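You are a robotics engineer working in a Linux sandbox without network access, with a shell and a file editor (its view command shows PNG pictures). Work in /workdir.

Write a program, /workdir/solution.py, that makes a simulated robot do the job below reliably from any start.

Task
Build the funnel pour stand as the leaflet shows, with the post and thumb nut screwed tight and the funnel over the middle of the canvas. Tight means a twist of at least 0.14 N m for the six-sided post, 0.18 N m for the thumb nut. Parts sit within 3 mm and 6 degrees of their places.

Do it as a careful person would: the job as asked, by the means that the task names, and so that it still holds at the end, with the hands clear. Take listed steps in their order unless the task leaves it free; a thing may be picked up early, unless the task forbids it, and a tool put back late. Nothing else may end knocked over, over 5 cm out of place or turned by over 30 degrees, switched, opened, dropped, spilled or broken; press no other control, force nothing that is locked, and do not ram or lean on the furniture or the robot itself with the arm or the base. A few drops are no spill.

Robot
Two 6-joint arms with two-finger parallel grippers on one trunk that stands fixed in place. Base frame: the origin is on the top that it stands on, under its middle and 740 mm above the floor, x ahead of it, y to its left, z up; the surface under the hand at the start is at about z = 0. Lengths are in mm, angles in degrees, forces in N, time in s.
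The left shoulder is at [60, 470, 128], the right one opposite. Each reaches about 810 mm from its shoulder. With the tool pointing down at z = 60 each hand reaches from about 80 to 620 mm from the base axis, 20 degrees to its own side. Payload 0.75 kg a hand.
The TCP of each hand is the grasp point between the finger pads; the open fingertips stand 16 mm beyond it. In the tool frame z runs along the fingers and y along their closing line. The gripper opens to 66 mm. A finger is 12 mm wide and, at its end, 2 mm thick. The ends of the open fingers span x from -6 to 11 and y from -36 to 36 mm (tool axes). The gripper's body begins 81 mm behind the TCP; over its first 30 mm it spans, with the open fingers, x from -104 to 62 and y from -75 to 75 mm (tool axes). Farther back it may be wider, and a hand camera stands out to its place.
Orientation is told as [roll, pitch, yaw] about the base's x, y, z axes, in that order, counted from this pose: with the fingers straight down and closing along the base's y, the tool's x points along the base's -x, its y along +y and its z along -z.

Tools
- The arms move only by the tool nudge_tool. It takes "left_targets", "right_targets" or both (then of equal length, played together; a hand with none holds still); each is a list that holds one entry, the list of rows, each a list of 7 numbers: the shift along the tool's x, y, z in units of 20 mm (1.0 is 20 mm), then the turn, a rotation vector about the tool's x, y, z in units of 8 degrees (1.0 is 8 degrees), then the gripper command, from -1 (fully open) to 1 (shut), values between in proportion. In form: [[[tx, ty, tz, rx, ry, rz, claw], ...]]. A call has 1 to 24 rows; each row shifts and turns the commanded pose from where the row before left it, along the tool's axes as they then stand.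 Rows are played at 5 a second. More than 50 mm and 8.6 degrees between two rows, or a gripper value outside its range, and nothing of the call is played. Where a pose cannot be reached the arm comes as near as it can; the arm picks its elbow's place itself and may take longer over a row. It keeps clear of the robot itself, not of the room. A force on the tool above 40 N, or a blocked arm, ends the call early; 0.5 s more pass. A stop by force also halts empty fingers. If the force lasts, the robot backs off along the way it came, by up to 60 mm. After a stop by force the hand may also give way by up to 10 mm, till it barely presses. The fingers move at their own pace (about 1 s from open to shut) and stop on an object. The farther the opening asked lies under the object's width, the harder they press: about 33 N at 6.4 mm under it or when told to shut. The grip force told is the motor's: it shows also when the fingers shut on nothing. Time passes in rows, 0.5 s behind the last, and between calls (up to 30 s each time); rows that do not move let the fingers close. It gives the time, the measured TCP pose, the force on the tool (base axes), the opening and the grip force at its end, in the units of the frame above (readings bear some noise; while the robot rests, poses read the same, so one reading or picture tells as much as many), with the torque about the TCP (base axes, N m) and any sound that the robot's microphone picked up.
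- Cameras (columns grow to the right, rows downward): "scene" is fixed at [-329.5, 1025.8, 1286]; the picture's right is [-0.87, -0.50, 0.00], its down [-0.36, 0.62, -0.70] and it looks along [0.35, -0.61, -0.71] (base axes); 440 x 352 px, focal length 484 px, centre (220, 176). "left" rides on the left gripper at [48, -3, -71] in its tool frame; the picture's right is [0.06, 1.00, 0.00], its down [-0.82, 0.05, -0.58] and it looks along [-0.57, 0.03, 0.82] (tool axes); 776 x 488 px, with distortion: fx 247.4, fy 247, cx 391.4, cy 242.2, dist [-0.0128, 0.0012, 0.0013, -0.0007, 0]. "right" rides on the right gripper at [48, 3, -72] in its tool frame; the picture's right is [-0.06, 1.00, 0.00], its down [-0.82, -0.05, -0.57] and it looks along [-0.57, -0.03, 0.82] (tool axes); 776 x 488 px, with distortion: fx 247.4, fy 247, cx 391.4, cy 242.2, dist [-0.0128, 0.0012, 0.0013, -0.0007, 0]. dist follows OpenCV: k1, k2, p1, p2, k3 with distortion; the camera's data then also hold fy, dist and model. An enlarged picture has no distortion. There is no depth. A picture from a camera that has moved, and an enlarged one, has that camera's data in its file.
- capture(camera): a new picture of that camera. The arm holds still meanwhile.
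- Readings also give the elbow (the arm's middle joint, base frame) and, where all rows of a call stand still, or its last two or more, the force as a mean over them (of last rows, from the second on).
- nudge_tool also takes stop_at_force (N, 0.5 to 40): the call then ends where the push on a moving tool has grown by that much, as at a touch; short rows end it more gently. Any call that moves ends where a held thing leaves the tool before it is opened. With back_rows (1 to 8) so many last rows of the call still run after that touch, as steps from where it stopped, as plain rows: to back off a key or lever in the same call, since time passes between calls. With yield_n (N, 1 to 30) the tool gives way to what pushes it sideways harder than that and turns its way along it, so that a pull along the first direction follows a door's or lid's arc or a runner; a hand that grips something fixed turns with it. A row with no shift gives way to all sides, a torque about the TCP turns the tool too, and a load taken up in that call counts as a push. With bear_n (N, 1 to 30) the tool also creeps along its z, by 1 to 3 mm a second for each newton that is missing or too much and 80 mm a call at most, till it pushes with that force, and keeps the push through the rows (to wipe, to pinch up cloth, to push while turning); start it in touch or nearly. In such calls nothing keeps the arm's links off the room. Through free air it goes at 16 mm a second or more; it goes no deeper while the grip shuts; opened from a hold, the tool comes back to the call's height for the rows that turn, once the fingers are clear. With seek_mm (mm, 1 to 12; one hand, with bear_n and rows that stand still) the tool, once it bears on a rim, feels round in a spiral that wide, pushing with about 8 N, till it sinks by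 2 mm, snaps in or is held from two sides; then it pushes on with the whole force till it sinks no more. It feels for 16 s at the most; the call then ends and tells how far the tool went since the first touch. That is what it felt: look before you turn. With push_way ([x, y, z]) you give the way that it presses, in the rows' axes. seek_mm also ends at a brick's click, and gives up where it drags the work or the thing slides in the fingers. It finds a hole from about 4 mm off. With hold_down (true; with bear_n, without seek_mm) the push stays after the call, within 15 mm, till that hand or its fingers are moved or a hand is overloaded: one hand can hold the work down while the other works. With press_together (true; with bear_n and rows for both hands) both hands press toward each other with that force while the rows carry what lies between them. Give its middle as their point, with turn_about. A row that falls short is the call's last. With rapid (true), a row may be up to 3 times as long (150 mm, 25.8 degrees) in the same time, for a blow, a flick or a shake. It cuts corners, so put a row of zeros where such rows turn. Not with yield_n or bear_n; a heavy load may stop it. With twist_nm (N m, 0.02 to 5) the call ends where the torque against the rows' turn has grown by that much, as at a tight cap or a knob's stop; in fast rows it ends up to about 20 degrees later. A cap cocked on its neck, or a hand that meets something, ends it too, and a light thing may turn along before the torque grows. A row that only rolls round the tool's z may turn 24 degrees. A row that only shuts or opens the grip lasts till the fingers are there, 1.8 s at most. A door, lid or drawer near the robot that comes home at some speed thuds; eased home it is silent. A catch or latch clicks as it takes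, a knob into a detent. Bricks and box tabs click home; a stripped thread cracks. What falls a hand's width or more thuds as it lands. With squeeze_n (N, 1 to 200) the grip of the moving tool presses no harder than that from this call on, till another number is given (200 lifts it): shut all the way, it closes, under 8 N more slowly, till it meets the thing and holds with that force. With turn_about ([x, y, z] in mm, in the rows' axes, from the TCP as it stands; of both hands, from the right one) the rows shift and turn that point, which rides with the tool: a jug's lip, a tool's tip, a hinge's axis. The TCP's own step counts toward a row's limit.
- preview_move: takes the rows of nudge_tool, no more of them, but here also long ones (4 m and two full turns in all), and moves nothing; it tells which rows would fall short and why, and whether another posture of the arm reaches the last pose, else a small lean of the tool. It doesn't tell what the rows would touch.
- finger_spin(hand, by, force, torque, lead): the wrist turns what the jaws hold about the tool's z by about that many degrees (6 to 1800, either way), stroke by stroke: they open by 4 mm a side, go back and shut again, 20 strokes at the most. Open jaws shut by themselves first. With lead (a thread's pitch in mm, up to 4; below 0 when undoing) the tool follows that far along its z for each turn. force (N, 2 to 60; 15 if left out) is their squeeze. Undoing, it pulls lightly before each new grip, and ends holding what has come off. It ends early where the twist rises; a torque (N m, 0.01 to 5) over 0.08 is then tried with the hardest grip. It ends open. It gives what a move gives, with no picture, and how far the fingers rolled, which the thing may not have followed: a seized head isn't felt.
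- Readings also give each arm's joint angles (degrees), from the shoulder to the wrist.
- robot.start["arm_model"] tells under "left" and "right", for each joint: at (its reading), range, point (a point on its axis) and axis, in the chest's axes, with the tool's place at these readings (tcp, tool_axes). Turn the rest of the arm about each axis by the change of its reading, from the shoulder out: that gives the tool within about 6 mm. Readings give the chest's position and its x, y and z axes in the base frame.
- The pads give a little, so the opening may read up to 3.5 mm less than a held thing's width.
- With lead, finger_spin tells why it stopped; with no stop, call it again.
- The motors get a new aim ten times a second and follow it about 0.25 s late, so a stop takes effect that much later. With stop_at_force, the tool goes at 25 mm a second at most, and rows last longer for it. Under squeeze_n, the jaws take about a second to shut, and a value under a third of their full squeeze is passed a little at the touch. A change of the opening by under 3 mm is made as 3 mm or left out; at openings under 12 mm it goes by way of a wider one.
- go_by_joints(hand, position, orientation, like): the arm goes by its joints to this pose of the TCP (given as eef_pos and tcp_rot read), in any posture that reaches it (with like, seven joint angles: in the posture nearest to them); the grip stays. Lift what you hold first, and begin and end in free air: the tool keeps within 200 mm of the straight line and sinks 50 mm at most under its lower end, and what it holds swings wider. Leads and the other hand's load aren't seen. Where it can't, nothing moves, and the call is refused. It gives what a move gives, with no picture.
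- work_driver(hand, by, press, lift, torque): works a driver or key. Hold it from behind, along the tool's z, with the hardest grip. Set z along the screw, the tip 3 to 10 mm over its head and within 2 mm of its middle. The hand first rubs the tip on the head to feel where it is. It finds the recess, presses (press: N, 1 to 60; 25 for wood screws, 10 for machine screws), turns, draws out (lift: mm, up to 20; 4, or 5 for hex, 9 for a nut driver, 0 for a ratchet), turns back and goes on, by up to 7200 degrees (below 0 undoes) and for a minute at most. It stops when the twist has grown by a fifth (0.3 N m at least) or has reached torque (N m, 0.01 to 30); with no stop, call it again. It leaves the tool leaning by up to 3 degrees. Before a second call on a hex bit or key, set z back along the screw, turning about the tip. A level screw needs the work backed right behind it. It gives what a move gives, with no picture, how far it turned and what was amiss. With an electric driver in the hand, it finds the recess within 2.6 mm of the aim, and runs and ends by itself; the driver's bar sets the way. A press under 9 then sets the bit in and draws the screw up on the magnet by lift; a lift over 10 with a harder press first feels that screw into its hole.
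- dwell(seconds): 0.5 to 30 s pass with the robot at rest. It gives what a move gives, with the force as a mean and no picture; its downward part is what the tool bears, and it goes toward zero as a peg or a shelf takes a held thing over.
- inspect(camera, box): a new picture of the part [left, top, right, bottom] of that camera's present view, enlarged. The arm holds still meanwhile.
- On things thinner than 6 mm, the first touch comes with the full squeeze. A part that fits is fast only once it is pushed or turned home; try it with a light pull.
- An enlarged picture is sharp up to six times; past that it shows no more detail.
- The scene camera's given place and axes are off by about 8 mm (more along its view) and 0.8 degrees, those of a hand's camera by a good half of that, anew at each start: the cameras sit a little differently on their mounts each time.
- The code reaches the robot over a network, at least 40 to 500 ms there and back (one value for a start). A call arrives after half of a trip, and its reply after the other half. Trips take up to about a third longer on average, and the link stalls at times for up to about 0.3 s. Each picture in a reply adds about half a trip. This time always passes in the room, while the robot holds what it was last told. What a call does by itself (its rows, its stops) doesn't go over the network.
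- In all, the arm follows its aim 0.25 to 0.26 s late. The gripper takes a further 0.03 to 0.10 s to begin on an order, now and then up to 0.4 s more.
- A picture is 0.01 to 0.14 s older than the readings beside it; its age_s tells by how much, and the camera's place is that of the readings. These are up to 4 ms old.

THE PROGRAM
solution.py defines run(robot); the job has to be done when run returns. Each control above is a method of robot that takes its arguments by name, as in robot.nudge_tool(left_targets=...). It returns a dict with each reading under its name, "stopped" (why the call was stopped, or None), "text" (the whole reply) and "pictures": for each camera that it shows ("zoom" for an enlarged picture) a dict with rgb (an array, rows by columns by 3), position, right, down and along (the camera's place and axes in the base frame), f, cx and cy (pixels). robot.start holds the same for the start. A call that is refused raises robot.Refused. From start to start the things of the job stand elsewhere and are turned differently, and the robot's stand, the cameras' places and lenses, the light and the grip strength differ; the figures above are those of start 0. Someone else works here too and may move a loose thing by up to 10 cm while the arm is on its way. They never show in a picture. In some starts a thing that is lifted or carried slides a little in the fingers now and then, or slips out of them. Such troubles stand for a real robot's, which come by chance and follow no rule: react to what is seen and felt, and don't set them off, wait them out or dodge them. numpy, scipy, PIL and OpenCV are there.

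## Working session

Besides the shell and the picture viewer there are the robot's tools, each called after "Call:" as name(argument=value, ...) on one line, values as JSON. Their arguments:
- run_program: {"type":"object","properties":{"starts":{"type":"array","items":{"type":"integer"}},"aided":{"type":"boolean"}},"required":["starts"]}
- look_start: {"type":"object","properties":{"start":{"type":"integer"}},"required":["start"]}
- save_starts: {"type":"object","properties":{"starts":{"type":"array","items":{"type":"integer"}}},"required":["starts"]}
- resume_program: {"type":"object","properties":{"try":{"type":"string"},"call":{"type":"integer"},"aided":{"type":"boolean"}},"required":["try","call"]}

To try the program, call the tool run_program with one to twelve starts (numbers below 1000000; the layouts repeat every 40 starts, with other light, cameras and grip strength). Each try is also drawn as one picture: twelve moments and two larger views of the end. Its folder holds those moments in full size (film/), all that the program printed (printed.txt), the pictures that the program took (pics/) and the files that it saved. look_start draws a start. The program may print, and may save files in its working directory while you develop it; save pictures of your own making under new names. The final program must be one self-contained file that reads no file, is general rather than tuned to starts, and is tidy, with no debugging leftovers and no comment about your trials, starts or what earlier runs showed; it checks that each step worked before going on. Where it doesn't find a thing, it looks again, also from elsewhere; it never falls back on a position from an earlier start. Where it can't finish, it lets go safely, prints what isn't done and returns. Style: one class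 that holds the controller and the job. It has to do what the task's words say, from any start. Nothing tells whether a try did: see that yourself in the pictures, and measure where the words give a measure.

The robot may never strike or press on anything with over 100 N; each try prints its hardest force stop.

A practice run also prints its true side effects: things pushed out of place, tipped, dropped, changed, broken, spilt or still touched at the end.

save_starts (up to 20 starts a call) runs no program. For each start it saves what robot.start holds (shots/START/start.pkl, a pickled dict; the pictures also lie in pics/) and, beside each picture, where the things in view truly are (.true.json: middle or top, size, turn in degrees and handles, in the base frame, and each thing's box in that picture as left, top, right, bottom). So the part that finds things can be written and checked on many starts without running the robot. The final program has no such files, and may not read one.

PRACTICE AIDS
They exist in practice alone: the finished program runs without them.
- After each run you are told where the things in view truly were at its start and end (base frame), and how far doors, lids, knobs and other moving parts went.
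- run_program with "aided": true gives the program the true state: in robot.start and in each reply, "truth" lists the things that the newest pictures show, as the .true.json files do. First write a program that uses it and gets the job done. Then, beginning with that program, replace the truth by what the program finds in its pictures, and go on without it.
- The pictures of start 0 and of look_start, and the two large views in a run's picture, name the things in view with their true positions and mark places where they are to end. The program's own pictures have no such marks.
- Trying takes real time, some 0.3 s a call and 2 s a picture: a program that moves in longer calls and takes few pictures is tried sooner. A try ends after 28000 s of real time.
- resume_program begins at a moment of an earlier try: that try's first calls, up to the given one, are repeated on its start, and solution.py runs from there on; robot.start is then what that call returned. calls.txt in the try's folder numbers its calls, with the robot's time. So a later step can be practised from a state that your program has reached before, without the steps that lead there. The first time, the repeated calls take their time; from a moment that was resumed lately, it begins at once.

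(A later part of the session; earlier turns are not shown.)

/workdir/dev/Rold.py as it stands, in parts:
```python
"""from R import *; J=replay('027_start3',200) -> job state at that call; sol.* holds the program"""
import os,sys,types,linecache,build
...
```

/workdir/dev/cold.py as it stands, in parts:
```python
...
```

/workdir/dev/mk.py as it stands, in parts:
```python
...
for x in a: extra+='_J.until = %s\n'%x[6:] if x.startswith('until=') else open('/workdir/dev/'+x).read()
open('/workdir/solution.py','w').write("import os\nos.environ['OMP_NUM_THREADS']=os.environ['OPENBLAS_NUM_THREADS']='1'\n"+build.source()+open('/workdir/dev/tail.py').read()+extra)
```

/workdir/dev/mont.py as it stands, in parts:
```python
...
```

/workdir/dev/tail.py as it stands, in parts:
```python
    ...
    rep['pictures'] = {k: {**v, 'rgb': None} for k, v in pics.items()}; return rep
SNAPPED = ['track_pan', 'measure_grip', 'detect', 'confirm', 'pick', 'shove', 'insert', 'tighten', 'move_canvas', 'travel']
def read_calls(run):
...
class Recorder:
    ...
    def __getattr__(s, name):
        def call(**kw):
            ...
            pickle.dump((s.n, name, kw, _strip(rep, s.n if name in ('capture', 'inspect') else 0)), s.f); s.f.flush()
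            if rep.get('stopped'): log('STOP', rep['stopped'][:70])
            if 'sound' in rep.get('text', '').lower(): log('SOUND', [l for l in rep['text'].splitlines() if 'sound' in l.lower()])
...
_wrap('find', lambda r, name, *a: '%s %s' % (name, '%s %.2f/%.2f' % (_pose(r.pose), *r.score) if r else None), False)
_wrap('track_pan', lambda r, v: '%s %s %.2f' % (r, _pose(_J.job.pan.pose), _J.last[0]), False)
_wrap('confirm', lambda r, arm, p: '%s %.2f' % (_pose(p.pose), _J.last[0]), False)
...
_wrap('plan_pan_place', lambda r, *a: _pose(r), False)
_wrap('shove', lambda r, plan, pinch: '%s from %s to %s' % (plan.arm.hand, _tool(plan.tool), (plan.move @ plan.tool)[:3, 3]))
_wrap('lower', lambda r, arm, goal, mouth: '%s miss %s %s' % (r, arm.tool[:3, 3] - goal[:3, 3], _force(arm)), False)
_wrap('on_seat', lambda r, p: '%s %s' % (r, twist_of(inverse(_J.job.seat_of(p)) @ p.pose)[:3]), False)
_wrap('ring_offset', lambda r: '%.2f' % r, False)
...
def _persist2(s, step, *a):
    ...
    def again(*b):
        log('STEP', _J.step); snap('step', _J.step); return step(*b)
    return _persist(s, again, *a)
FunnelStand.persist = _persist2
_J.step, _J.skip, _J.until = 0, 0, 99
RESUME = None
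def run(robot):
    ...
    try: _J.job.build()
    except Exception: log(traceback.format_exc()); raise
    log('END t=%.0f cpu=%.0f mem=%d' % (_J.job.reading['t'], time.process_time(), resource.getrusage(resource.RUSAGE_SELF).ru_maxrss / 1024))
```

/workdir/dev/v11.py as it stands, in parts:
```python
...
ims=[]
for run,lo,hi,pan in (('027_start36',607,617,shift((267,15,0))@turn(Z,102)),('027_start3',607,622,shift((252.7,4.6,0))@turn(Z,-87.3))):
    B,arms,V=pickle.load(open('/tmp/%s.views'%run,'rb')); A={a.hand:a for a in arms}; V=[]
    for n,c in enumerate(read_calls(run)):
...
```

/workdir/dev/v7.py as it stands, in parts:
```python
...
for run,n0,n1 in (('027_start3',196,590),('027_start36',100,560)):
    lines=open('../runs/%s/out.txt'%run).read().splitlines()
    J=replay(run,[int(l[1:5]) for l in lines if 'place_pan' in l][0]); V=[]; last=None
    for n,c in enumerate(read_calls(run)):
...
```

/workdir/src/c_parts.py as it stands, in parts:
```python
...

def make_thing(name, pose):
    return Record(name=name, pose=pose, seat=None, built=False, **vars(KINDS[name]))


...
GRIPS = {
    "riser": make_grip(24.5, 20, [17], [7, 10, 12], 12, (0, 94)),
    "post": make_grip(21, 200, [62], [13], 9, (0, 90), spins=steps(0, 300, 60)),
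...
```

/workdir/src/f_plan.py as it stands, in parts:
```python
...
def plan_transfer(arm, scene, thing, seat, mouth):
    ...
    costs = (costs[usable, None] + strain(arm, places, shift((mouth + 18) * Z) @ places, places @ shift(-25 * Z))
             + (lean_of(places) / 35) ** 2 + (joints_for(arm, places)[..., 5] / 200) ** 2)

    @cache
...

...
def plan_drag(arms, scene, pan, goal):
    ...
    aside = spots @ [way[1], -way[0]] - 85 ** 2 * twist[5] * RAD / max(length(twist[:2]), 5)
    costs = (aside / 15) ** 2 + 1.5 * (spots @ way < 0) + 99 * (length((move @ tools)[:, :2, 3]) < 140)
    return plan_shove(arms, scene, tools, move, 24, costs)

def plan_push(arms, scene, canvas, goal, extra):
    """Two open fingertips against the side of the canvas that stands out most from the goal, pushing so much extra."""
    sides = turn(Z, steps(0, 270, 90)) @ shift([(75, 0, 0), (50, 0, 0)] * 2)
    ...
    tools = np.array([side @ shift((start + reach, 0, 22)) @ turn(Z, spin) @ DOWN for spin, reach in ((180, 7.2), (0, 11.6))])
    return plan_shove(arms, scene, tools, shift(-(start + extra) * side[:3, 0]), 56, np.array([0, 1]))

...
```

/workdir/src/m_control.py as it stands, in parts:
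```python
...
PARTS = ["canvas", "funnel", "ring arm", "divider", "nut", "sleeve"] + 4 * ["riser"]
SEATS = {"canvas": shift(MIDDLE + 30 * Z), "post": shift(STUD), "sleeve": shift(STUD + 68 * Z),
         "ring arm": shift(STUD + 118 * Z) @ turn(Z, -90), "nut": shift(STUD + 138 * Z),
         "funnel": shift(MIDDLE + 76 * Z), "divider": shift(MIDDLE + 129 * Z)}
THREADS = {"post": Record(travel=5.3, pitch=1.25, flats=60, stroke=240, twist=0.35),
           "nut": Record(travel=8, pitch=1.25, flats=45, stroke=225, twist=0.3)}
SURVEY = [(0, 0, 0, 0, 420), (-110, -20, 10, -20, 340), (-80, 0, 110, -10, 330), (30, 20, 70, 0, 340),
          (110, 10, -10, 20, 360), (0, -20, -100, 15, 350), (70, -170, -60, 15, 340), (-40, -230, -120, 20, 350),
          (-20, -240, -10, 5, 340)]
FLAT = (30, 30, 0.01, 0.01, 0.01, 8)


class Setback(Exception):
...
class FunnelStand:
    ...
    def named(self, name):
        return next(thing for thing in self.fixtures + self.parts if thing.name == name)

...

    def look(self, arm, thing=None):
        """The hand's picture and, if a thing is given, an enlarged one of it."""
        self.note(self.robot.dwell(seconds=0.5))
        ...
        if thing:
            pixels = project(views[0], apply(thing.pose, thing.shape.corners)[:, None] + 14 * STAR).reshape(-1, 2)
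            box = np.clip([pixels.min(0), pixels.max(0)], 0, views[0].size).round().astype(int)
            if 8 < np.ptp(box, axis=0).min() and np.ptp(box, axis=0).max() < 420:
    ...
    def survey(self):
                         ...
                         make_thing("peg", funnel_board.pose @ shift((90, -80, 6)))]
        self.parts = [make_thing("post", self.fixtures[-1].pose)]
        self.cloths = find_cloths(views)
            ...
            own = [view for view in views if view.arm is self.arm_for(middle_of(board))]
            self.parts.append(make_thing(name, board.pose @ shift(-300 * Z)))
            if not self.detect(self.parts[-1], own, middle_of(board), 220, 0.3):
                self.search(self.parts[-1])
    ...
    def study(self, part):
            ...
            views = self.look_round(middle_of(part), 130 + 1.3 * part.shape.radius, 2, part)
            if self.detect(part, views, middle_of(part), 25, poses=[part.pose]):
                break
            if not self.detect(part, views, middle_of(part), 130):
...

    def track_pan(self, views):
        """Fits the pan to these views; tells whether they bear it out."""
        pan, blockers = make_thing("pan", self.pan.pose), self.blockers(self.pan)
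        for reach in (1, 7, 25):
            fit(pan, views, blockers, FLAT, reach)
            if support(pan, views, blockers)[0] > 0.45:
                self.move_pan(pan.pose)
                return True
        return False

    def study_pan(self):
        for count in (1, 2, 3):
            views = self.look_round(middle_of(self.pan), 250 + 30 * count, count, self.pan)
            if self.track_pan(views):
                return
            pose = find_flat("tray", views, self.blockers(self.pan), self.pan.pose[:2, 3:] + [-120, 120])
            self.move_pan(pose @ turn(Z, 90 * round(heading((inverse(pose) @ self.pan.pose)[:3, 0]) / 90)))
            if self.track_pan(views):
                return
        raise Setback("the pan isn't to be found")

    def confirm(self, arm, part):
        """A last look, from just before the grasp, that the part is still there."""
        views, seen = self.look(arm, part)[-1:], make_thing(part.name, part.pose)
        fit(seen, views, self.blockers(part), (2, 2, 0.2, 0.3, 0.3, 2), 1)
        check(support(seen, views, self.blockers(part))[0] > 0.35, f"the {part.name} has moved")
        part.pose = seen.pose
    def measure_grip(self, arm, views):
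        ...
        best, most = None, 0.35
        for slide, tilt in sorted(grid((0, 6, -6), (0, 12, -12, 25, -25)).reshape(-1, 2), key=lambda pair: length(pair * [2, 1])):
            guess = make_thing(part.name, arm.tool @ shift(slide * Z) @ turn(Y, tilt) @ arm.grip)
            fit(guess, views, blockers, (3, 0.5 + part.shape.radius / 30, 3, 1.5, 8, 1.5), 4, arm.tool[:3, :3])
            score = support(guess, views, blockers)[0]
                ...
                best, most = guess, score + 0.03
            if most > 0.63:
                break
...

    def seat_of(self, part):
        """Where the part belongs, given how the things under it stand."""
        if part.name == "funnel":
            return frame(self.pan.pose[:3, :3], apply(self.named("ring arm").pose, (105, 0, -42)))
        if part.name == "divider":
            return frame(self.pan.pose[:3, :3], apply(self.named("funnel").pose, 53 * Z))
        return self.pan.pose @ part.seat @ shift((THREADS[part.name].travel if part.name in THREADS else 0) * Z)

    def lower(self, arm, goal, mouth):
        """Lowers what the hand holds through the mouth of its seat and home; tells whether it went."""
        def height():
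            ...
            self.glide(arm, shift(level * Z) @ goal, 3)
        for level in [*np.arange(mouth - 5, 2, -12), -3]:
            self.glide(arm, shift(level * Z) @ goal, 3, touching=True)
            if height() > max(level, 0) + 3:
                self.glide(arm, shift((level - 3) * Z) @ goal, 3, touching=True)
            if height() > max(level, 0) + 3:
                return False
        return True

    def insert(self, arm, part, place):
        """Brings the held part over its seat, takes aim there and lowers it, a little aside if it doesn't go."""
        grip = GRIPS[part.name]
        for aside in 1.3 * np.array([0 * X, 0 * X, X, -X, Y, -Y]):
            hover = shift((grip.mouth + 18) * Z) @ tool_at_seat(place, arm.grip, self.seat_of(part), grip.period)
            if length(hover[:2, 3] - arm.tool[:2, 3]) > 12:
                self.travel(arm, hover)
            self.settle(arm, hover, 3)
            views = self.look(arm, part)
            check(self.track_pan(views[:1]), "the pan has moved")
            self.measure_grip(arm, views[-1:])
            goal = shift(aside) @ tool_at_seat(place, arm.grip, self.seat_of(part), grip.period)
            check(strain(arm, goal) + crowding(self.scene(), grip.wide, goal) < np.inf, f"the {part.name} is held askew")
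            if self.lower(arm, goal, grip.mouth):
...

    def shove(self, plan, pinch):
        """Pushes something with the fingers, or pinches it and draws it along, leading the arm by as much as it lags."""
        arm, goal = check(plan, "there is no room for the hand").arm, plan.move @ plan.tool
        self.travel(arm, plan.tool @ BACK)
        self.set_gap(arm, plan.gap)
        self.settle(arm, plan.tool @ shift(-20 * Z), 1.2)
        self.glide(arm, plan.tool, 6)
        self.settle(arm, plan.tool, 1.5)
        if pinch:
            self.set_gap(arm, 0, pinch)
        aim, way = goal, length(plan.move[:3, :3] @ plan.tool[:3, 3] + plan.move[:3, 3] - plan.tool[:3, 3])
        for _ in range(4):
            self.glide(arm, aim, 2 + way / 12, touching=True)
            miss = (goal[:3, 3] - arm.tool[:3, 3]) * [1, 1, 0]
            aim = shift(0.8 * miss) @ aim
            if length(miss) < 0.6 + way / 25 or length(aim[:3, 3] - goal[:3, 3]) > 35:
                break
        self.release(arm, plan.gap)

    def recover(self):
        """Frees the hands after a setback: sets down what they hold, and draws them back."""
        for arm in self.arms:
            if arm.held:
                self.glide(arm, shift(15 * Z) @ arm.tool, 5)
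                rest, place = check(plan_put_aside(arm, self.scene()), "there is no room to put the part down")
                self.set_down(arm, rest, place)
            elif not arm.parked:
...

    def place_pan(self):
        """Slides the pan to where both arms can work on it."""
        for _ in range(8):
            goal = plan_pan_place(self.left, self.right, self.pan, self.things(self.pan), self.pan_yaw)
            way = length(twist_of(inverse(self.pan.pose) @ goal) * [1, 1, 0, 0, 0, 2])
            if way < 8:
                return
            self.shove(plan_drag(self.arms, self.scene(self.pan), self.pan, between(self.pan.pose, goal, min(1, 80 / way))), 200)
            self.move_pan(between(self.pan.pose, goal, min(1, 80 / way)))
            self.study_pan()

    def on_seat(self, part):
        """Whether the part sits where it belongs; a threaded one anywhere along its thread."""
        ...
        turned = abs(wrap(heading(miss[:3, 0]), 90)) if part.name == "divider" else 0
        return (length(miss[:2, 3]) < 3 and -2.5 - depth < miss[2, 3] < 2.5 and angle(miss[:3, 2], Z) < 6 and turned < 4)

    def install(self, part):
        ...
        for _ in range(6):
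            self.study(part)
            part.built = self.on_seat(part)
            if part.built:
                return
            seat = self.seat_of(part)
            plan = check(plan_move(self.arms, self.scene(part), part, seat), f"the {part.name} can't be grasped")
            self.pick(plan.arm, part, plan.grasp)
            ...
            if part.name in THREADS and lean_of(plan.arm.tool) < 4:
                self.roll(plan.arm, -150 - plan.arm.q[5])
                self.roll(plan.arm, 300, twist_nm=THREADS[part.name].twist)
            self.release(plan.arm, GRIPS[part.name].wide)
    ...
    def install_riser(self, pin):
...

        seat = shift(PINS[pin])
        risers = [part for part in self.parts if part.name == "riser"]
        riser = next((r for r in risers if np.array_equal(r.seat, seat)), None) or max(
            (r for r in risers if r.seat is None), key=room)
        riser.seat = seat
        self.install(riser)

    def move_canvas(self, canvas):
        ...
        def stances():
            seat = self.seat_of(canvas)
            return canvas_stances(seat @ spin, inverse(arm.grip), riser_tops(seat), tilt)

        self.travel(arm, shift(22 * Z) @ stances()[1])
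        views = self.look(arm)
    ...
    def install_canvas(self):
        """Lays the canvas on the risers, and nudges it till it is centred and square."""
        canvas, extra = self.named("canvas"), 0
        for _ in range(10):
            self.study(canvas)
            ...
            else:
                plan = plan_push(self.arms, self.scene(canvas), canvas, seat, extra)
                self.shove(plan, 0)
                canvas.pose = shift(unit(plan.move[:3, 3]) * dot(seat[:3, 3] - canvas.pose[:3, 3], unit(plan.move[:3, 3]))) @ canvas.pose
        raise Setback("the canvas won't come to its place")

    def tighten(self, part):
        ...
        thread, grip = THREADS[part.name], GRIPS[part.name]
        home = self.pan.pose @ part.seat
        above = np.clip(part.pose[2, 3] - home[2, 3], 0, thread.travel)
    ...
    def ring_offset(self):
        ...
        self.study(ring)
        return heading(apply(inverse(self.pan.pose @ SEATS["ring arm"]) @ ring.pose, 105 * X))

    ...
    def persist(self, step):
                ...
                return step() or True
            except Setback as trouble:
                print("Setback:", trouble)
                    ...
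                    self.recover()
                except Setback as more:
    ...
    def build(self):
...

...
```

View /workdir/pics/a.png

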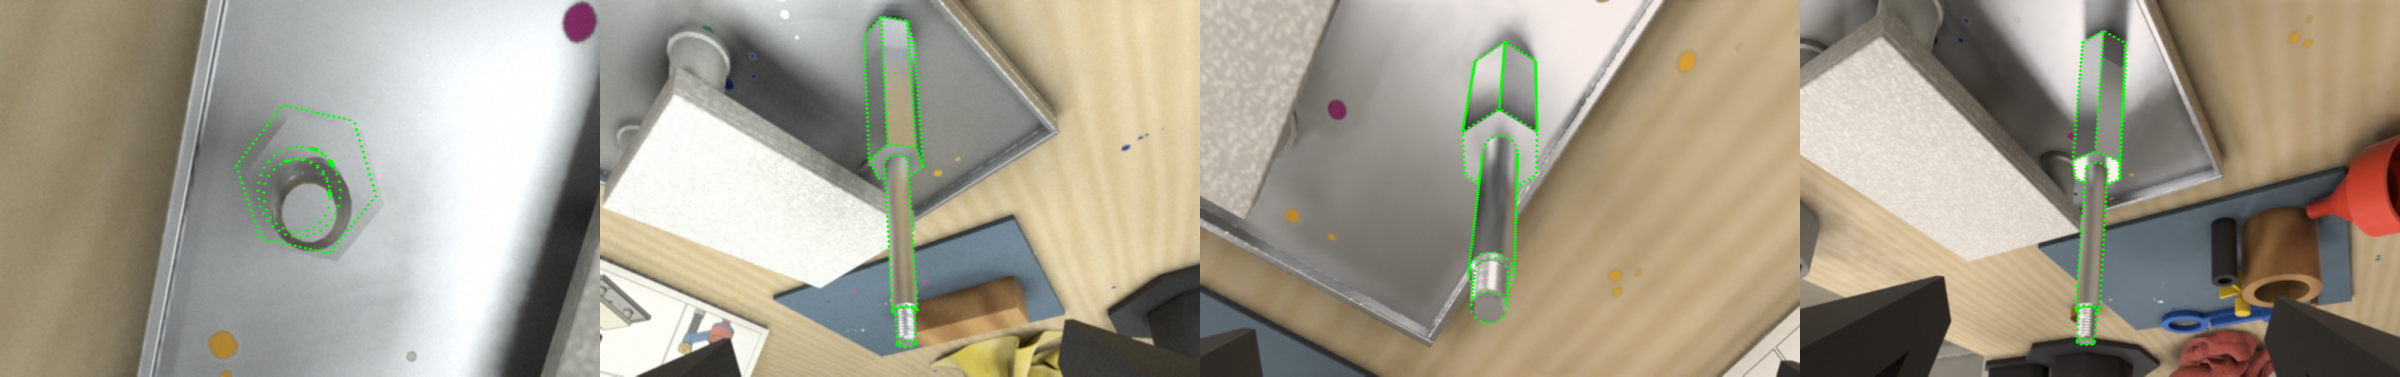

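```bash
cd /workdir/dev; cat > v12.py <<'E'
from Rold import *
import copy
np.set_printoptions(precision=2)
for run,n0,p in (('027_start3',131,shift((253.8,4.6,0))@turn(Z,-87)),('027_start36',100,shift((267.7,15.1,0))@turn(Z,102))):
    lines=open('../runs/%s/out.txt'%run).read().splitlines()
    J=replay(run,[int(l[1:5]) for l in lines if 'place_pan' in l][0]); SV=J.seen[:18]
    _,_,V=pickle.load(open('/tmp/%s.views'%run,'rb')); arm=J.left; V=[v for v in V if v.arm.hand=='left' and v.n>=n0]
    for v in V: v.arm=arm; place_view(v)
    boards=[make_thing('board',b.pose) for b in J.fixtures[:2]]; t0=make_thing('tray',J.pan.pose); pan=make_thing('tray',p)
    def cal(V2,arms=J.arms):
        import sol as s
        o=s.outline
        def ol(view,mark,**k):
            l=o(view,mark,**k)
            if mark.name=='tray' and (mark is t0)!=any(view is x for x in SV):
                l=Record(**{k:x[:0] for k,x in vars(l).items()})
            return l
        s.outline=ol; calibrate(arms,boards+[t0,pan],SV+V2,(2,2,2,1.5,1.5,1.5)); s.outline=o
        for v in V: place_view(v)
    def report(label):
        P=[]
        for v in V:
            if length(v.eye-pan.pose[:3,3])<260:
                t=make_thing('pan',pan.pose); seek(t,[v],[],(2,2,1.5,.01,.01,.01)); 
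                if support(t,[v],[])[0]>.4: P.append(t.pose[:3,3])
        P=np.array(P); print(run,label,len(P),'mean z %.2f'%np.median(P[:,2]),'scatter',1.48*np.median(abs(P-np.median(P,0)),0),'mount',arm.errors[12:])
    report('survey'); near=[v for v in V if v.eye[2]<200]; 
    cal(near[1:9:2]); report('+4'); cal(V); report('all')
E
python3 v12.py
```

```text
027_start3 survey 20 mean z 0.48 scatter [0.6  0.52 0.87] mount [-0.23 -1.43  1.05  0.11 -0.46 -0.35]
027_start3 +4 20 mean z 0.26 scatter [0.28 0.55 0.41] mount [ 0.38 -0.95  0.99  0.15 -0.5  -0.45]
027_start3 all 21 mean z -0.22 scatter [0.29 0.45 0.72] mount [-0.26 -1.16  1.01  0.13 -0.48 -0.36]
027_start36 survey 24 mean z 0.63 scatter [0.35 0.74 0.55] mount [ 0.82 -5.74 -4.28  0.06  0.3   0.09]
027_start36 +4 24 mean z 0.77 scatter [0.43 0.48 0.49] mount [ 1.05 -5.89 -4.23  0.05  0.27  0.05]
027_start36 all 24 mean z 0.27 scatter [0.29 0.68 0.32] mount [ 1.53 -6.34 -4.42 -0.04  0.22 -0.05]
```

```bash
cd /workdir/dev; grep -A16 "install_canvas" ../runs/027_start3/out.txt | cut -c1-150; grep -A18 "install_canvas" ../runs/027_start36/out.txt | cut -c1-150; python3 cold.py 027_start3 56 76 left | cut -c1-150;  python3 cold.py 027_start3 537 545 left | cut -c1-150; grep -n shove -A1 ../runs/027_start3/out.txt | head -8
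```

```text
#510  install_canvas
#520    find canvas [299.6 278.   41.5] t0 h89 0.73/0.81 
#520    move_canvas canvas
#520      plan_canvas 4.6 pick [300.1 214.8  49.5] lean 90>79 tilt 30 place [223.   66.7  46. ] lean 90>-97 tilt 25 (3s)
#524      confirm [298.7 278.6  41.1] t0 h89 0.85 
#528      take_hold canvas in tool [ 13.3 -14.2  57.4] F[-0.2 -0.5 -4.1] gap 16.0 
#537      measure_grip in tool [13.7 -8.5 58.6] axis [  0.2 100.    0.7] 0.83 
#553    find canvas [226.8 -10.2  39.9] t0 h-87 0.74/0.26 
#553    shove 0.0
#563    = right from [232.3 -98.3  60. ] lean 0>28 to [231.5 -78.4  60. ] 
#572    find canvas [226.4   3.7  40. ] t0 h-87 0.67/0.23 
#572  install post
#582    find post [ 406.7 -334.6    6.7] t0 h1 0.69/0.15 
#582    on_seat False [345.8  58.6  -6.6] 
#582    plan_move right 0.0 pick [ 406.6 -334.6   81.7] lean 0>150 place [332.7   8.3  88.3] lean 0>28  
#587    confirm [ 405.7 -335.5    6.8] t0 h1 0.59 
#592    take_hold post in tool [ 0.1  0.2 73.4] F[6.6 2.9 6.5] gap 20.2 
#450  install_canvas
#458    find canvas [282.7 285.3  41.5] t0 h87 0.83/0.87 
#458    move_canvas canvas
#458      plan_canvas 4.6 pick [281.  222.1  49.5] lean 90>77 tilt 30 place [277.1  81.4  46. ] lean 90>-88 tilt 25 (4s)
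#463      confirm [282.6 286.   40.8] t0 h86 0.84 
#468      take_hold canvas in tool [ 14.5 -13.2  59.1] F[ 1.6 -3.  -2.3] gap 16.1 
#477      measure_grip in tool [14.4 -8.3 60.3] axis [  0.  100.   -0.3] 0.87 
#495    find canvas [298.1   3.3  38.5] t0 h101 0.73/0.44 
#495    shove 0.0
#505    = right from [314.  -83.8  60. ] lean 0>-64 to [309.1 -60.5  60. ] 
#514    find canvas [294.5  20.5  38.8] t0 h101 0.73/0.38 
#514    shove 0.0
#527    = left from [356.5  33.5  60. ] lean 0>-64 to [348.1  31.8  60. ] 
#536    find canvas [292.2  20.3  38.7] t0 h102 0.79/0.24 
#536  install post
#546    find post [ 407.1 -359.     4.8] t0 h1 0.73/0.20 
#546    on_seat False [-394.6 -139.5   -8.6] 
#546    plan_move right 0.0 pick [ 407.3 -359.1   79.8] lean 0>148 place [189.4  -1.7  88.3] lean 0>-64  
#550    confirm [ 407.  -358.7    5. ] t0 h1 0.64 
57 nudge 13 d [-105.7  300.6    5.8] pos [202.8 344.2 261.2] yaw -1.0 F [ 4.1 -5.3  6.9] T [24.  6.  0.] gap 66.0 
58 nudge 2 d [-1.4  1.8 -2.1] pos [201.  345.6 259.3] yaw -1.7 F [ 4.9 -4.8  5.6] T [-22. -16.   4.] gap 66.0 
59 nudge 1 d [0. 0. 0.] pos [200.6 346.1 258.9] yaw -1.7 F [ 3.9 -4.9  2.5] T [-19. -11.   4.] gap 66.0 
60 nudge 1 d [0. 0. 0.] pos [200.6 346.1 259. ] yaw -1.7 F [ 4.  -4.4  2.5] T [-15. -11.   1.] gap 66.0 
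61 nudge 1 d [0. 0. 0.] pos [200.6 346.2 259. ] yaw -1.7 F [ 3.1 -4.3  3.2] T [-17.  -9.  -2.] gap 66.0 
62 nudge 1 d [0. 0. 0.] pos [200.4 346.2 258.9] yaw -1.7 F [ 4.1 -2.6  3.7] T [-13.   2.  -1.] gap 66.0 
63 nudge 1 d [0. 0. 0.] pos [200.4 346.2 258.8] yaw -1.7 F [ 4.4 -2.6  3.7] T [-14.  -2.  -2.] gap 66.0 
64 nudge 1 d [0. 0. 0.] pos [200.3 346.3 258.7] yaw -1.7 F [ 3.8 -1.8  3.6] T [-16.   1.   0.] gap 66.0 
65 nudge 1 d [0. 0. 0.] pos [200.2 346.4 258.6] yaw -1.7 F [ 3.9 -1.4  3.4] T [-12.  -1.  -6.] gap 66.0 
66 nudge 1 d [0. 0. 0.] pos [200.2 346.4 258.5] yaw -1.7 F [ 3.4 -3.1  2.8] T [-11.   0.  -1.] gap 66.0 
67 nudge 1 d [0. 0. 0.] pos [200.  346.5 258.2] yaw -1.7 F [ 3.4 -2.4  2.5] T [-10.   0.  -3.] gap 66.0 
68 nudge 1 d [0. 0. 0.] pos [199.9 346.5 258.2] yaw -1.7 F [ 3.6 -1.3  2.3] T [-8. -1. -2.] gap 66.0 
69 nudge 1 d [0. 0. 0.] pos [199.8 346.6 258.1] yaw -1.7 F [ 3.  -0.6  0.3] T [-16.  -8.  -3.] gap 66.0 
70 nudge 1 d [0. 0. 0.] pos [199.8 346.6 258.1] yaw -1.7 F [ 1.1 -0.7 -0.2] T [-12.  -2.  -4.] gap 66.0 
71 nudge 1 d [0. 0. 0.] pos [199.8 346.7 258.1] yaw -1.7 F [ 1.3 -0.5  0.6] T [-14.  -1.  -2.] gap 66.0 
72 nudge 1 d [0. 0. 0.] pos [199.7 346.7 258.1] yaw -1.7 F [ 1.9 -0.9  0.5] T [-10.  -1.   0.] gap 66.0 
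73 nudge 1 d [0. 0. 0.] pos [199.7 346.7 258.1] yaw -1.7 F [ 0.9 -0.2 -0.2] T [-6.  0. -4.] gap 66.0 
74 nudge 1 d [0. 0. 0.] pos [199.7 346.8 258.1] yaw -1.7 F [ 0.9 -0.4  0.6] T [-10.  -2.  -2.] gap 66.0 
75 dwell 1 d [0. 0. 0.] pos [199.7 346.8 258.1] yaw -1.7 F [ 1.8 -0.4  0.5] T [-8.  1.  0.] gap 66.0 
538 nudge 3 d [ -3.3  -3.6 -14.4] pos [220.8  47.5 109.9] yaw 172.5 F [ 0.4 -1.3  4.5] T [ 30. -13.   6.] gap 15.0 
539 nudge 2 d [-0.9 -0.5 -0.8] pos [219.8  47.  108.9] yaw 172.4 F [ 0.6 -0.4  4.3] T [  4.  -4. -15.] gap 15.0 
540 nudge 5 d [-1.2 -0.3 -8.9] pos [218.1  46.4 100.7] yaw 172.6 F [ 2.2 -2.4  4.7] T [ 28. -16.   2.] gap 15.0 
541 nudge 2 d [0. 0. 0.] pos [217.5  46.9 100.2] yaw 172.5 F [-0.8  1.4 -1.1] T [-13.  12.   2.] gap 65.6 
542 nudge 15 d [  2.3   3.4 -39.6] pos [218.3  48.4  60.1] yaw 172.7 F [ 1.2 -0.8  5. ] T [ 22. -11.  -3.] gap 65.6 
543 nudge 4 d [ 0.5  1.9 -5.7] pos [218.2  50.6  53.8] yaw 171.9 F [-0.4 -0.8  4.3] T [17. -2. 20.] gap 65.6 
544 nudge 7 d [ 5.9 40.4 24.1] pos [225.   90.8  69.6] yaw 172.2 F [ 5.4 -8.6 -7.6] T [20. -3. 21.] gap 65.6 
545 nudge 24 d [-91.2  60.1  14.1] pos [208.3  16.3 190.6] yaw 47.3 F [-6.9 13.2 -4.5] T [-18.   1.  17.] gap 65.6 
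15:#57     shove 200.0
16-#72     = right from [224.5 -12.3  26. ] lean 0>86 to [145.6 -25.8  26. ] 
--
20:#77     shove 200.0
21-#92     = left from [410.5   9.4  26.8] lean 15>-94 to [330.7   3.3  26.8] 
--
25:#97     shove 200.0
26-#110    = left from [385.7  10.8  26. ] lean 0>-147 to [310.2 -24.1  26. ] 
```

```bash
cd /workdir; python3 - <<'E'
def edit(path, *pairs):
    s=open(path).read()
    for a,b in pairs:
        assert s.count(a)==1,(s.count(a),a)
        s=s.replace(a,b)
    open(path,'w').write(s)
open('dev/ed.py','w').write('''def edit(path, *pairs):
    path='/workdir/'+path; s=open(path).read()
    for a,b in pairs:
        assert s.count(a)==1,(s.count(a),a)
        s=s.replace(a,b)
    open(path,'w').write(s)
def redef(path, name, text):
    """replaces a function or method"""
    import re
    path='/workdir/'+path; s=open(path).read(); ind=re.match(r' *',text.lstrip('\\n'))[0]
    m=re.search(r'^%sdef %s\\(.*?(?=\\n+(?:%s|)[^ \\n]|\\Z)'%(ind,name,ind),s,re.S|re.M); assert m,name
    open(path,'w').write(s[:m.start()]+text.strip('\\n')+s[m.end():]+('\\n' if m.end()==len(s) else ''))
''')
E
cd dev; python3 - <<'E'
from ed import *
C='src/m_control.py'
edit(C,('''SEATS = {"canvas": shift(MIDDLE + 30 * Z), "post": shift(STUD), "sleeve": shift(STUD + 68 * Z),
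         "ring arm": shift(STUD + 118 * Z) @ turn(Z, -90), "nut": shift(STUD + 138 * Z),
         "funnel": shift(MIDDLE + 76 * Z), "divider": shift(MIDDLE + 129 * Z)}
''','''# What a part is put on, the point of that which it aims at, and the part's pose from there in the pan's axes.
SEATS = {"canvas": ("pan", MIDDLE, shift(30 * Z)), "post": ("pan", STUD, np.eye(4)),
         "sleeve": ("post", 151 * Z, shift(-83 * Z)), "ring arm": ("post", 151 * Z, shift(-33 * Z) @ turn(Z, -82)),
         "nut": ("post", 151 * Z, shift(-13 * Z)), "funnel": ("ring arm", 105 * X, shift(-42 * Z)),
         "divider": ("funnel", 74 * Z, shift(-21 * Z))}
'''),
('''FLAT = (30, 30, 0.01, 0.01, 0.01, 8)
''','''FLAT = (30, 30, 0.01, 0.01, 0.01, 8)
LEAD = np.array([14, 5, 5, 2, 2, 2])
'''),
('''for thing in self.fixtures + self.parts if thing.name == name)''','''for thing in [*self.fixtures, self.pan, *self.parts] if thing.name == name)'''),
('''    def look(self, arm, thing=None):
        """The hand's picture and, if a thing is given, an enlarged one of it."""''','''    def look(self, arm, thing=None, below=0):
        """The hand's picture and, if a thing is given, an enlarged one of it and of so much under it."""'''),
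('''            pixels = project(views[0], apply(thing.pose, thing.shape.corners)[:, None] + 14 * STAR).reshape(-1, 2)
''','''            margins = np.vstack([14 * STAR, 8 * STAR - below * Z])
            pixels = project(views[0], apply(thing.pose, thing.shape.corners)[:, None] + margins).reshape(-1, 2)
'''),
('''            if self.detect(part, views, middle_of(part), 25, poses=[part.pose]):
''','''            if length(middle_of(part)[:2] - self.pan.pose[:2, 3]) < 120:
                self.track_pan(views)
            if self.detect(part, views, middle_of(part), 25, poses=[part.pose]):
'''),
('''        fit(seen, views, self.blockers(part), (2, 2, 0.2, 0.3, 0.3, 2), 1)
        check(support(seen, views, self.blockers(part))[0] > 0.35,''','''        seek(seen, views, self.blockers(part), (2, 2, 0.2, 0.3, 0.3, 2))
        check(support(seen, views, self.blockers(part))[0] > 0.42,'''),
('''        for slide, tilt in sorted(grid((0, 6, -6), (0, 12, -12, 25, -25)).reshape(-1, 2), key=lambda pair: length(pair * [2, 1])):''',
 '''        for slide, tilt in grid((0, 7, -7), (0, 18, -18)).reshape(-1, 2):'''),
('''            fit(guess, views, blockers, (3, 0.5 + part.shape.radius / 30, 3, 1.5, 8, 1.5), 4, arm.tool[:3, :3])''',
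 '''            seek(guess, views, blockers, (2.5, 0.2 + part.shape.radius / 40, 2.5, 1.5, 7, 1.5), arm.tool[:3, :3])'''),
('most > 0.63','most > 0.7'),
('''            views = self.look(arm, part)
            check(self.track_pan(views[:1]), "the pan has moved")
            self.measure_grip(arm, views[-1:])
            goal = shift(aside) @ tool_at_seat(place, arm.grip, self.seat_of(part), grip.period)
''','''            views = self.look(arm, part, 30)
            self.measure_grip(arm, views[-1:])
            self.track_base(part, views)
            goal = shift(aside) @ tool_at_seat(place, arm.grip, self.entry_of(part), grip.period)
'''),
('''@ tool_at_seat(place, arm.grip, self.seat_of(part), grip.period)
            if length(hover''','''@ tool_at_seat(place, arm.grip, self.entry_of(part), grip.period)
            if length(hover'''),
('for aside in 1.3 * np.array([0 * X, 0 * X, X, -X, Y, -Y]):','for aside in np.array([0 * X, 0 * X, X + Y, -X - Y]):'),
('''            if height() > max(level, 0) + 3:
                return False
''','''            if height() > max(level, 0) + 3:
                self.send(arm, np.zeros((3, 6)), bear_n=6, seek_mm=3, push_way=(-arm.tool[2, :3]).tolist())
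                miss = (arm.tool - goal)[:3, 3] * [1, 1, 0]
                if height() > max(level, 0) + 3 or length(miss) > 4:
                    return False
                goal, level = shift(miss) @ goal, min(level, height())
'''),
('''        for level in [*np.arange(mouth - 5, 2, -12), -3]:
            self.glide(arm, shift(level * Z) @ goal, 3, touching=True)
''','''        level = mouth + 7
        while level > -3:
            level = level - 12 if level > 14 else -3
            self.glide(arm, shift(level * Z) @ goal, 3, touching=True)
'''),
('''            seat = self.seat_of(part)
            plan = check(plan_move''','''            seat = self.entry_of(part)
            plan = check(plan_move'''),
('''                self.roll(plan.arm, -150 - plan.arm.q[5])
                self.roll(plan.arm, 300, twist_nm''','''                self.roll(plan.arm, 140 - plan.arm.q[5], twist_nm'''),
('''        return (length(miss[:2, 3]) < 3 and -2.5 - depth < miss[2, 3] < 2.5 and angle''','''        return (length(miss[:2, 3]) < 3 and -2.5 < miss[2, 3] < 2.5 + depth and angle'''),
('''        seat = shift(PINS[pin])
        risers = [part for part in self.parts if part.name == "riser"]
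        riser = next((r for r in risers if np.array_equal(r.seat, seat)), None) or max(
            (r for r in risers if r.seat is None), key=room)
        riser.seat = seat
''','''        loose = [part for part in self.parts if part.name == "riser" and not part.built]
        riser = max(loose, key=lambda riser: room(riser) + 1000 * (riser.seat is not None))
        riser.seat = "pan", pin, np.eye(4)
'''),
('''lambda pin=pin: self.install_riser(pin)) for pin in range(4)),''','''lambda k=k: self.install_riser(PINS[k])) for k in range(4)),'''),
('f"riser {pin + 1}"','f"riser {k + 1}"'),
('''        canvas, extra = self.named("canvas"), 0
''','''        canvas = self.named("canvas")
'''),
('canvas, seat, extra)','canvas, seat)'),
('''                self.shove(plan, 0)
                canvas.pose = shift(unit(plan.move[:3, 3]) * dot(seat[:3, 3] - canvas.pose[:3, 3], unit(plan.move[:3, 3]))) @ canvas.pose
''','''                way = unit(self.shove(plan, 0)[:3, 3])
                canvas.pose = shift(way * dot((seat - canvas.pose)[:3, 3], way)) @ canvas.pose
'''),
('''            seat = self.seat_of(canvas)
            return canvas_stances(seat @ spin, inverse(arm.grip), riser_tops(seat), tilt)
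''','''            seat = self.seat_of(canvas)
            short = shift(-8 * unit((seat @ spin @ plan.grasp)[:3, 2]))
            return canvas_stances(short @ seat @ spin, inverse(arm.grip), riser_tops(short @ seat), tilt)
'''),
('home = self.pan.pose @ part.seat','home = self.seat_of(part)'),
('''        self.study_pan()
        self.study(part)
        check(abs((inverse(self.pan.pose @ part.seat) @ part.pose)[2, 3]) < 2''','''        self.study(part)
        check(abs((part.pose - self.seat_of(part))[2, 3]) < 2.5'''),
('''        return heading(apply(inverse(self.pan.pose @ SEATS["ring arm"]) @ ring.pose, 105 * X))''',
 '''        return wrap(heading(apply(inverse(self.pan.pose) @ ring.pose, 105 * X) - STUD) + 90)'''),
('''        def part(name):
            self.named(name).seat = SEATS[name] @ turn(Z, 8 * (name == "ring arm"))
            return self.named(name)

''','''        part = self.named
'''),
('lambda: part("canvas") and self.install_canvas()','self.install_canvas'),('lambda: part("nut") and self.screw_on_nut()','self.screw_on_nut'),
('''            except Setback as trouble:''','''            except (Setback, self.robot.Refused) as trouble:'''),
('''                except Setback as more:''','''                except (Setback, self.robot.Refused) as more:'''),
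)
redef(C,'track_pan','''
    def track_pan(self, views):
        """Fits the pan to these views; tells whether they bear it out."""
        level, blockers = shift(self.pan.pose[:3, 3] * [1, 1, 0]) @ turn(Z, heading(self.pan.pose[:3, 0])), self.blockers(self.pan)
        pans = [make_thing("pan", level) for _ in range(2)]
        fit(pans[1], views[::2], blockers, FLAT, 25)
        for pan in pans:
            seek(pan, views, blockers, (2.5, 2.5, 1, 0.15, 0.15, 1))
            pan.score = support(pan, views, blockers)
        pan = max(pans, key=merit)
        if merit(pan) > 1.15:
            self.move_pan(pan.pose)
        return merit(pan) > 1.15

    def track_base(self, part, views):
        """Fits the pan, and what the part is to be put on, to these views."""
        check(self.track_pan(views), "the pan has moved")
        base = self.named(part.seat[0])
        if base is not self.pan:
            seen = make_thing(base.name, base.pose)
            seek(seen, views, self.blockers(base), (1, 1, 0.3, 0.2, 0.2, 1))
            if support(seen, views, self.blockers(base))[0] > 0.4:
                base.pose = seen.pose
''')
redef(C,'seat_of','''
    def seat_of(self, part):
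        """Where the part belongs, given how the things under it stand."""
        base, point, pose = part.seat
        return frame(self.pan.pose[:3, :3], apply(self.named(base).pose, point)) @ pose

    def entry_of(self, part):
        """Where the part comes to rest when it is put on: on its seat, or at the start of its thread."""
        return self.seat_of(part) @ shift((THREADS[part.name].travel if part.name in THREADS else 0) * Z)
''')
redef(C,'shove','''
    def shove(self, plan, pinch):
        """Pushes something with the fingers, or pinches it and draws it along; tells how the hand moved.

        The joints are soft, so each is led by as much as it lags.
        """
        arm, goal = check(plan, "there is no room for the hand").arm, plan.move @ plan.tool
        self.travel(arm, plan.tool @ BACK)
        self.set_gap(arm, plan.gap)
        self.settle(arm, plan.tool @ shift(-20 * Z), 1.2)
        self.glide(arm, plan.tool, 6)
        self.settle(arm, plan.tool, 1.5)
        if pinch:
            self.set_gap(arm, 0, pinch)
        start, target, lead = arm.tool, joints_for(arm, goal), np.zeros(6)
        way = length((goal - start)[:2, 3])
        for _ in range(6):
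            count = 2 + int(length((true_tool(arm, target + lead) - arm.tool)[:3, 3]) / (2 + way / 12))
            self.follow(arm, np.linspace(arm.q, target + lead, count + 1)[1:], touching=True)
            if dot((goal - arm.tool)[:2, 3], unit((goal - start)[:2, 3])) < 0.4 + way / 20:
                break
            lead = np.clip(lead + 0.9 * (target - arm.q), -LEAD, LEAD)
        move = shift((arm.tool - start)[:3, 3] * [1, 1, 0])
        self.release(arm, plan.gap)
        return move
''')
redef(C,'place_pan','''
    def place_pan(self):
        """Slides the pan to where both arms can work on it."""
        for _ in range(6):
            goal = plan_pan_place(self.left, self.right, self.pan, self.things(self.pan), self.pan_yaw)
            way = length(twist_of(inverse(self.pan.pose) @ goal) * [1, 1, 0, 0, 0, 2])
            if way < 8:
                return
            plan = plan_drag(self.arms, self.scene(self.pan), self.pan, between(self.pan.pose, goal, min(1, 90 / way)))
            self.move_pan(self.shove(plan, 200) @ self.pan.pose)
            self.study_pan()
''')
edit(C,('''                way = unit(self.shove(plan, 0)[:3, 3])
''','''                self.shove(plan, 0)
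                way = unit(plan.move[:3, 3])
'''),('''            self.parts.append(make_thing(name, board.pose @ shift(-300 * Z)))
''','''            self.parts.append(make_thing(name, board.pose @ shift(-300 * Z), SEATS.get(name)))
'''),('make_thing("post", self.fixtures[-1].pose)','make_thing("post", self.fixtures[-1].pose, SEATS["post"])'))
edit('src/c_parts.py',('''def make_thing(name, pose):
    return Record(name=name, pose=pose, seat=None,''','''def make_thing(name, pose, seat=None):
    return Record(name=name, pose=pose, seat=seat,'''),('"riser": make_grip(24.5, 20,','"riser": make_grip(24.5, 200,'))
edit('src/f_plan.py',('def plan_push(arms, scene, canvas, goal, extra):','def plan_push(arms, scene, canvas, goal):'),(', pushing so much extra."""','."""'),('-(start + extra) * side','-start * side'),
('''             + (lean_of(places) / 35) ** 2 + (joints_for(arm, places)[..., 5] / 200) ** 2)
''','''             + (lean_of(places) / 35) ** 2)
    roll = joints_for(arm, places)[..., 5]
    costs += ((roll + 120) / 100) ** 2 if thing.name in THREADS and mouth else (roll / 200) ** 2
'''),('[:, :2, 3]) < 140)','[:, :2, 3]) < 145)'))
s=open('/workdir/'+C).read(); a=s.index('THREADS = {'); b=s.index('SURVEY = ['); T=s[a:b]; open('/workdir/'+C,'w').write(s[:a]+s[b:]); open('/workdir/src/c_parts.py','a').write(T)
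redef('src/e_find.py','find','''
def merit(thing):
    return 2 * thing.score[0] + thing.score[1]


def find(name, views, blockers, spots, poses=()):
    """The best match for a thing near the spots or at the poses, its support as thing.score; None if there is none."""
    guesses = sorted((guess for spot in spots for guess in likely_poses(name, views, blockers, spot)), key=lambda g: -g[0])
    guesses = [pose for score, pose in guesses[:8] if score > max(0.15, 0.7 * guesses[0][0])]
    expected = [pose @ turn(Z, spin) for pose in poses for spin in ((0, 20, -20) if name == "post" else (0,))]
    things, radius = [], KINDS[name].shape.radius
    for number, pose in enumerate([*expected, *poses, *guesses]):
        thing = make_thing(name, pose)
        near = best_views(views, middle_of(thing), blockers)
        if near:
            if number < len(expected):
                seek(thing, near, blockers, (2, 2, 2, 70 / radius, 70 / radius, 8 if name == "post" else 150 / radius))
            fit(thing, near, blockers, (8, 8, 4, 8, 8, 15), 0 if number < len(expected) else max(5, radius / 10))
            thing.score = support(thing, near, blockers)
            things.append(thing)
    return max(things, key=merit, default=None)
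''')
E
python3 - <<'E'
import sys; sys.path.insert(0,'/workdir/dev')
from ed import *
edit('dev/tail.py',("_wrap('on_seat'","_wrap('track_base', lambda r, p, v: p.seat[0] != 'pan' and '%s %.2f' % (_pose(_J.job.named(p.seat[0]).pose), _J.last[0]), False)\n_wrap('on_seat'"),
("'%s %s %.2f' % (r, _pose(_J.job.pan.pose), _J.last[0])","'%s %s %.2f/%.2f' % (r, _pose(_J.job.pan.pose), *_support(_J.job.pan, v, _J.job.blockers(_J.job.pan)))"),
("'%s from %s to %s' % (plan.arm.hand, _tool(plan.tool), (plan.move @ plan.tool)[:3, 3])","'%s from %s by %s got %s' % (plan.arm.hand, _tool(plan.tool), (plan.move @ plan.tool - plan.tool)[:3, 3], r[:3, 3])"),
("log('STOP', rep['stopped'][:70])","log('STOP', rep['stopped'][:90], *[l[-24:] for l in rep['text'].splitlines() if 'first touch' in l])"))
E
cd /workdir/dev; python3 mk.py && python3 -c "from R import *; print('ok')"; grep -n "def lower" -A24 ../src/m_control.py
```

```text
ok
363:    def lower(self, arm, goal, mouth):
364-        """Lowers what the hand holds through the mouth of its seat and home; tells whether it went."""
365-        def height():
366-            return arm.tool[2, 3] - goal[2, 3]
367-
368-        self.settle(arm, shift((mouth + 11) * Z) @ goal, 1)
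369-        for level in (mouth + 7, mouth + 3.5):
370-            self.glide(arm, shift(level * Z) @ goal, 3)
371-        level = mouth + 7
372-        while level > -3:
373-            level = level - 12 if level > 14 else -3
374-            self.glide(arm, shift(level * Z) @ goal, 3, touching=True)
375-            if height() > max(level, 0) + 3:
376-                self.glide(arm, shift((level - 3) * Z) @ goal, 3, touching=True)
377-            if height() > max(level, 0) + 3:
378-                self.send(arm, np.zeros((3, 6)), bear_n=6, seek_mm=3, push_way=(-arm.tool[2, :3]).tolist())
379-                miss = (arm.tool - goal)[:3, 3] * [1, 1, 0]
380-                if height() > max(level, 0) + 3 or length(miss) > 4:
381-                    return False
382-                goal, level = shift(miss) @ goal, min(level, height())
383-        return True
384-
385-    def insert(self, arm, part, place):
386-        """Brings the held part over its seat, takes aim there and lowers it, a little aside if it doesn't go."""
387-        grip = GRIPS[part.name]
```

```bash
cd /workdir/dev; python3 - <<'E'
from ed import *
edit('dev/tail.py',("        log('STEP', _J.step); snap","        _J.tries[_J.step] = _J.tries.get(_J.step, 0) + 1\n        if _J.tries[_J.step] > _J.most: raise Halt()\n        log('STEP', _J.step); snap"),
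("_J.step, _J.skip, _J.until = 0, 0, 99","_J.step, _J.skip, _J.until, _J.tries, _J.most = 0, 0, 99, {}, 3"),
("    except Exception: log(traceback","    except Halt: log('HALT'); print('halted in step', _J.step)\n    except Exception: log(traceback"))
E
python3 mk.py
```

```text
(no output)
```

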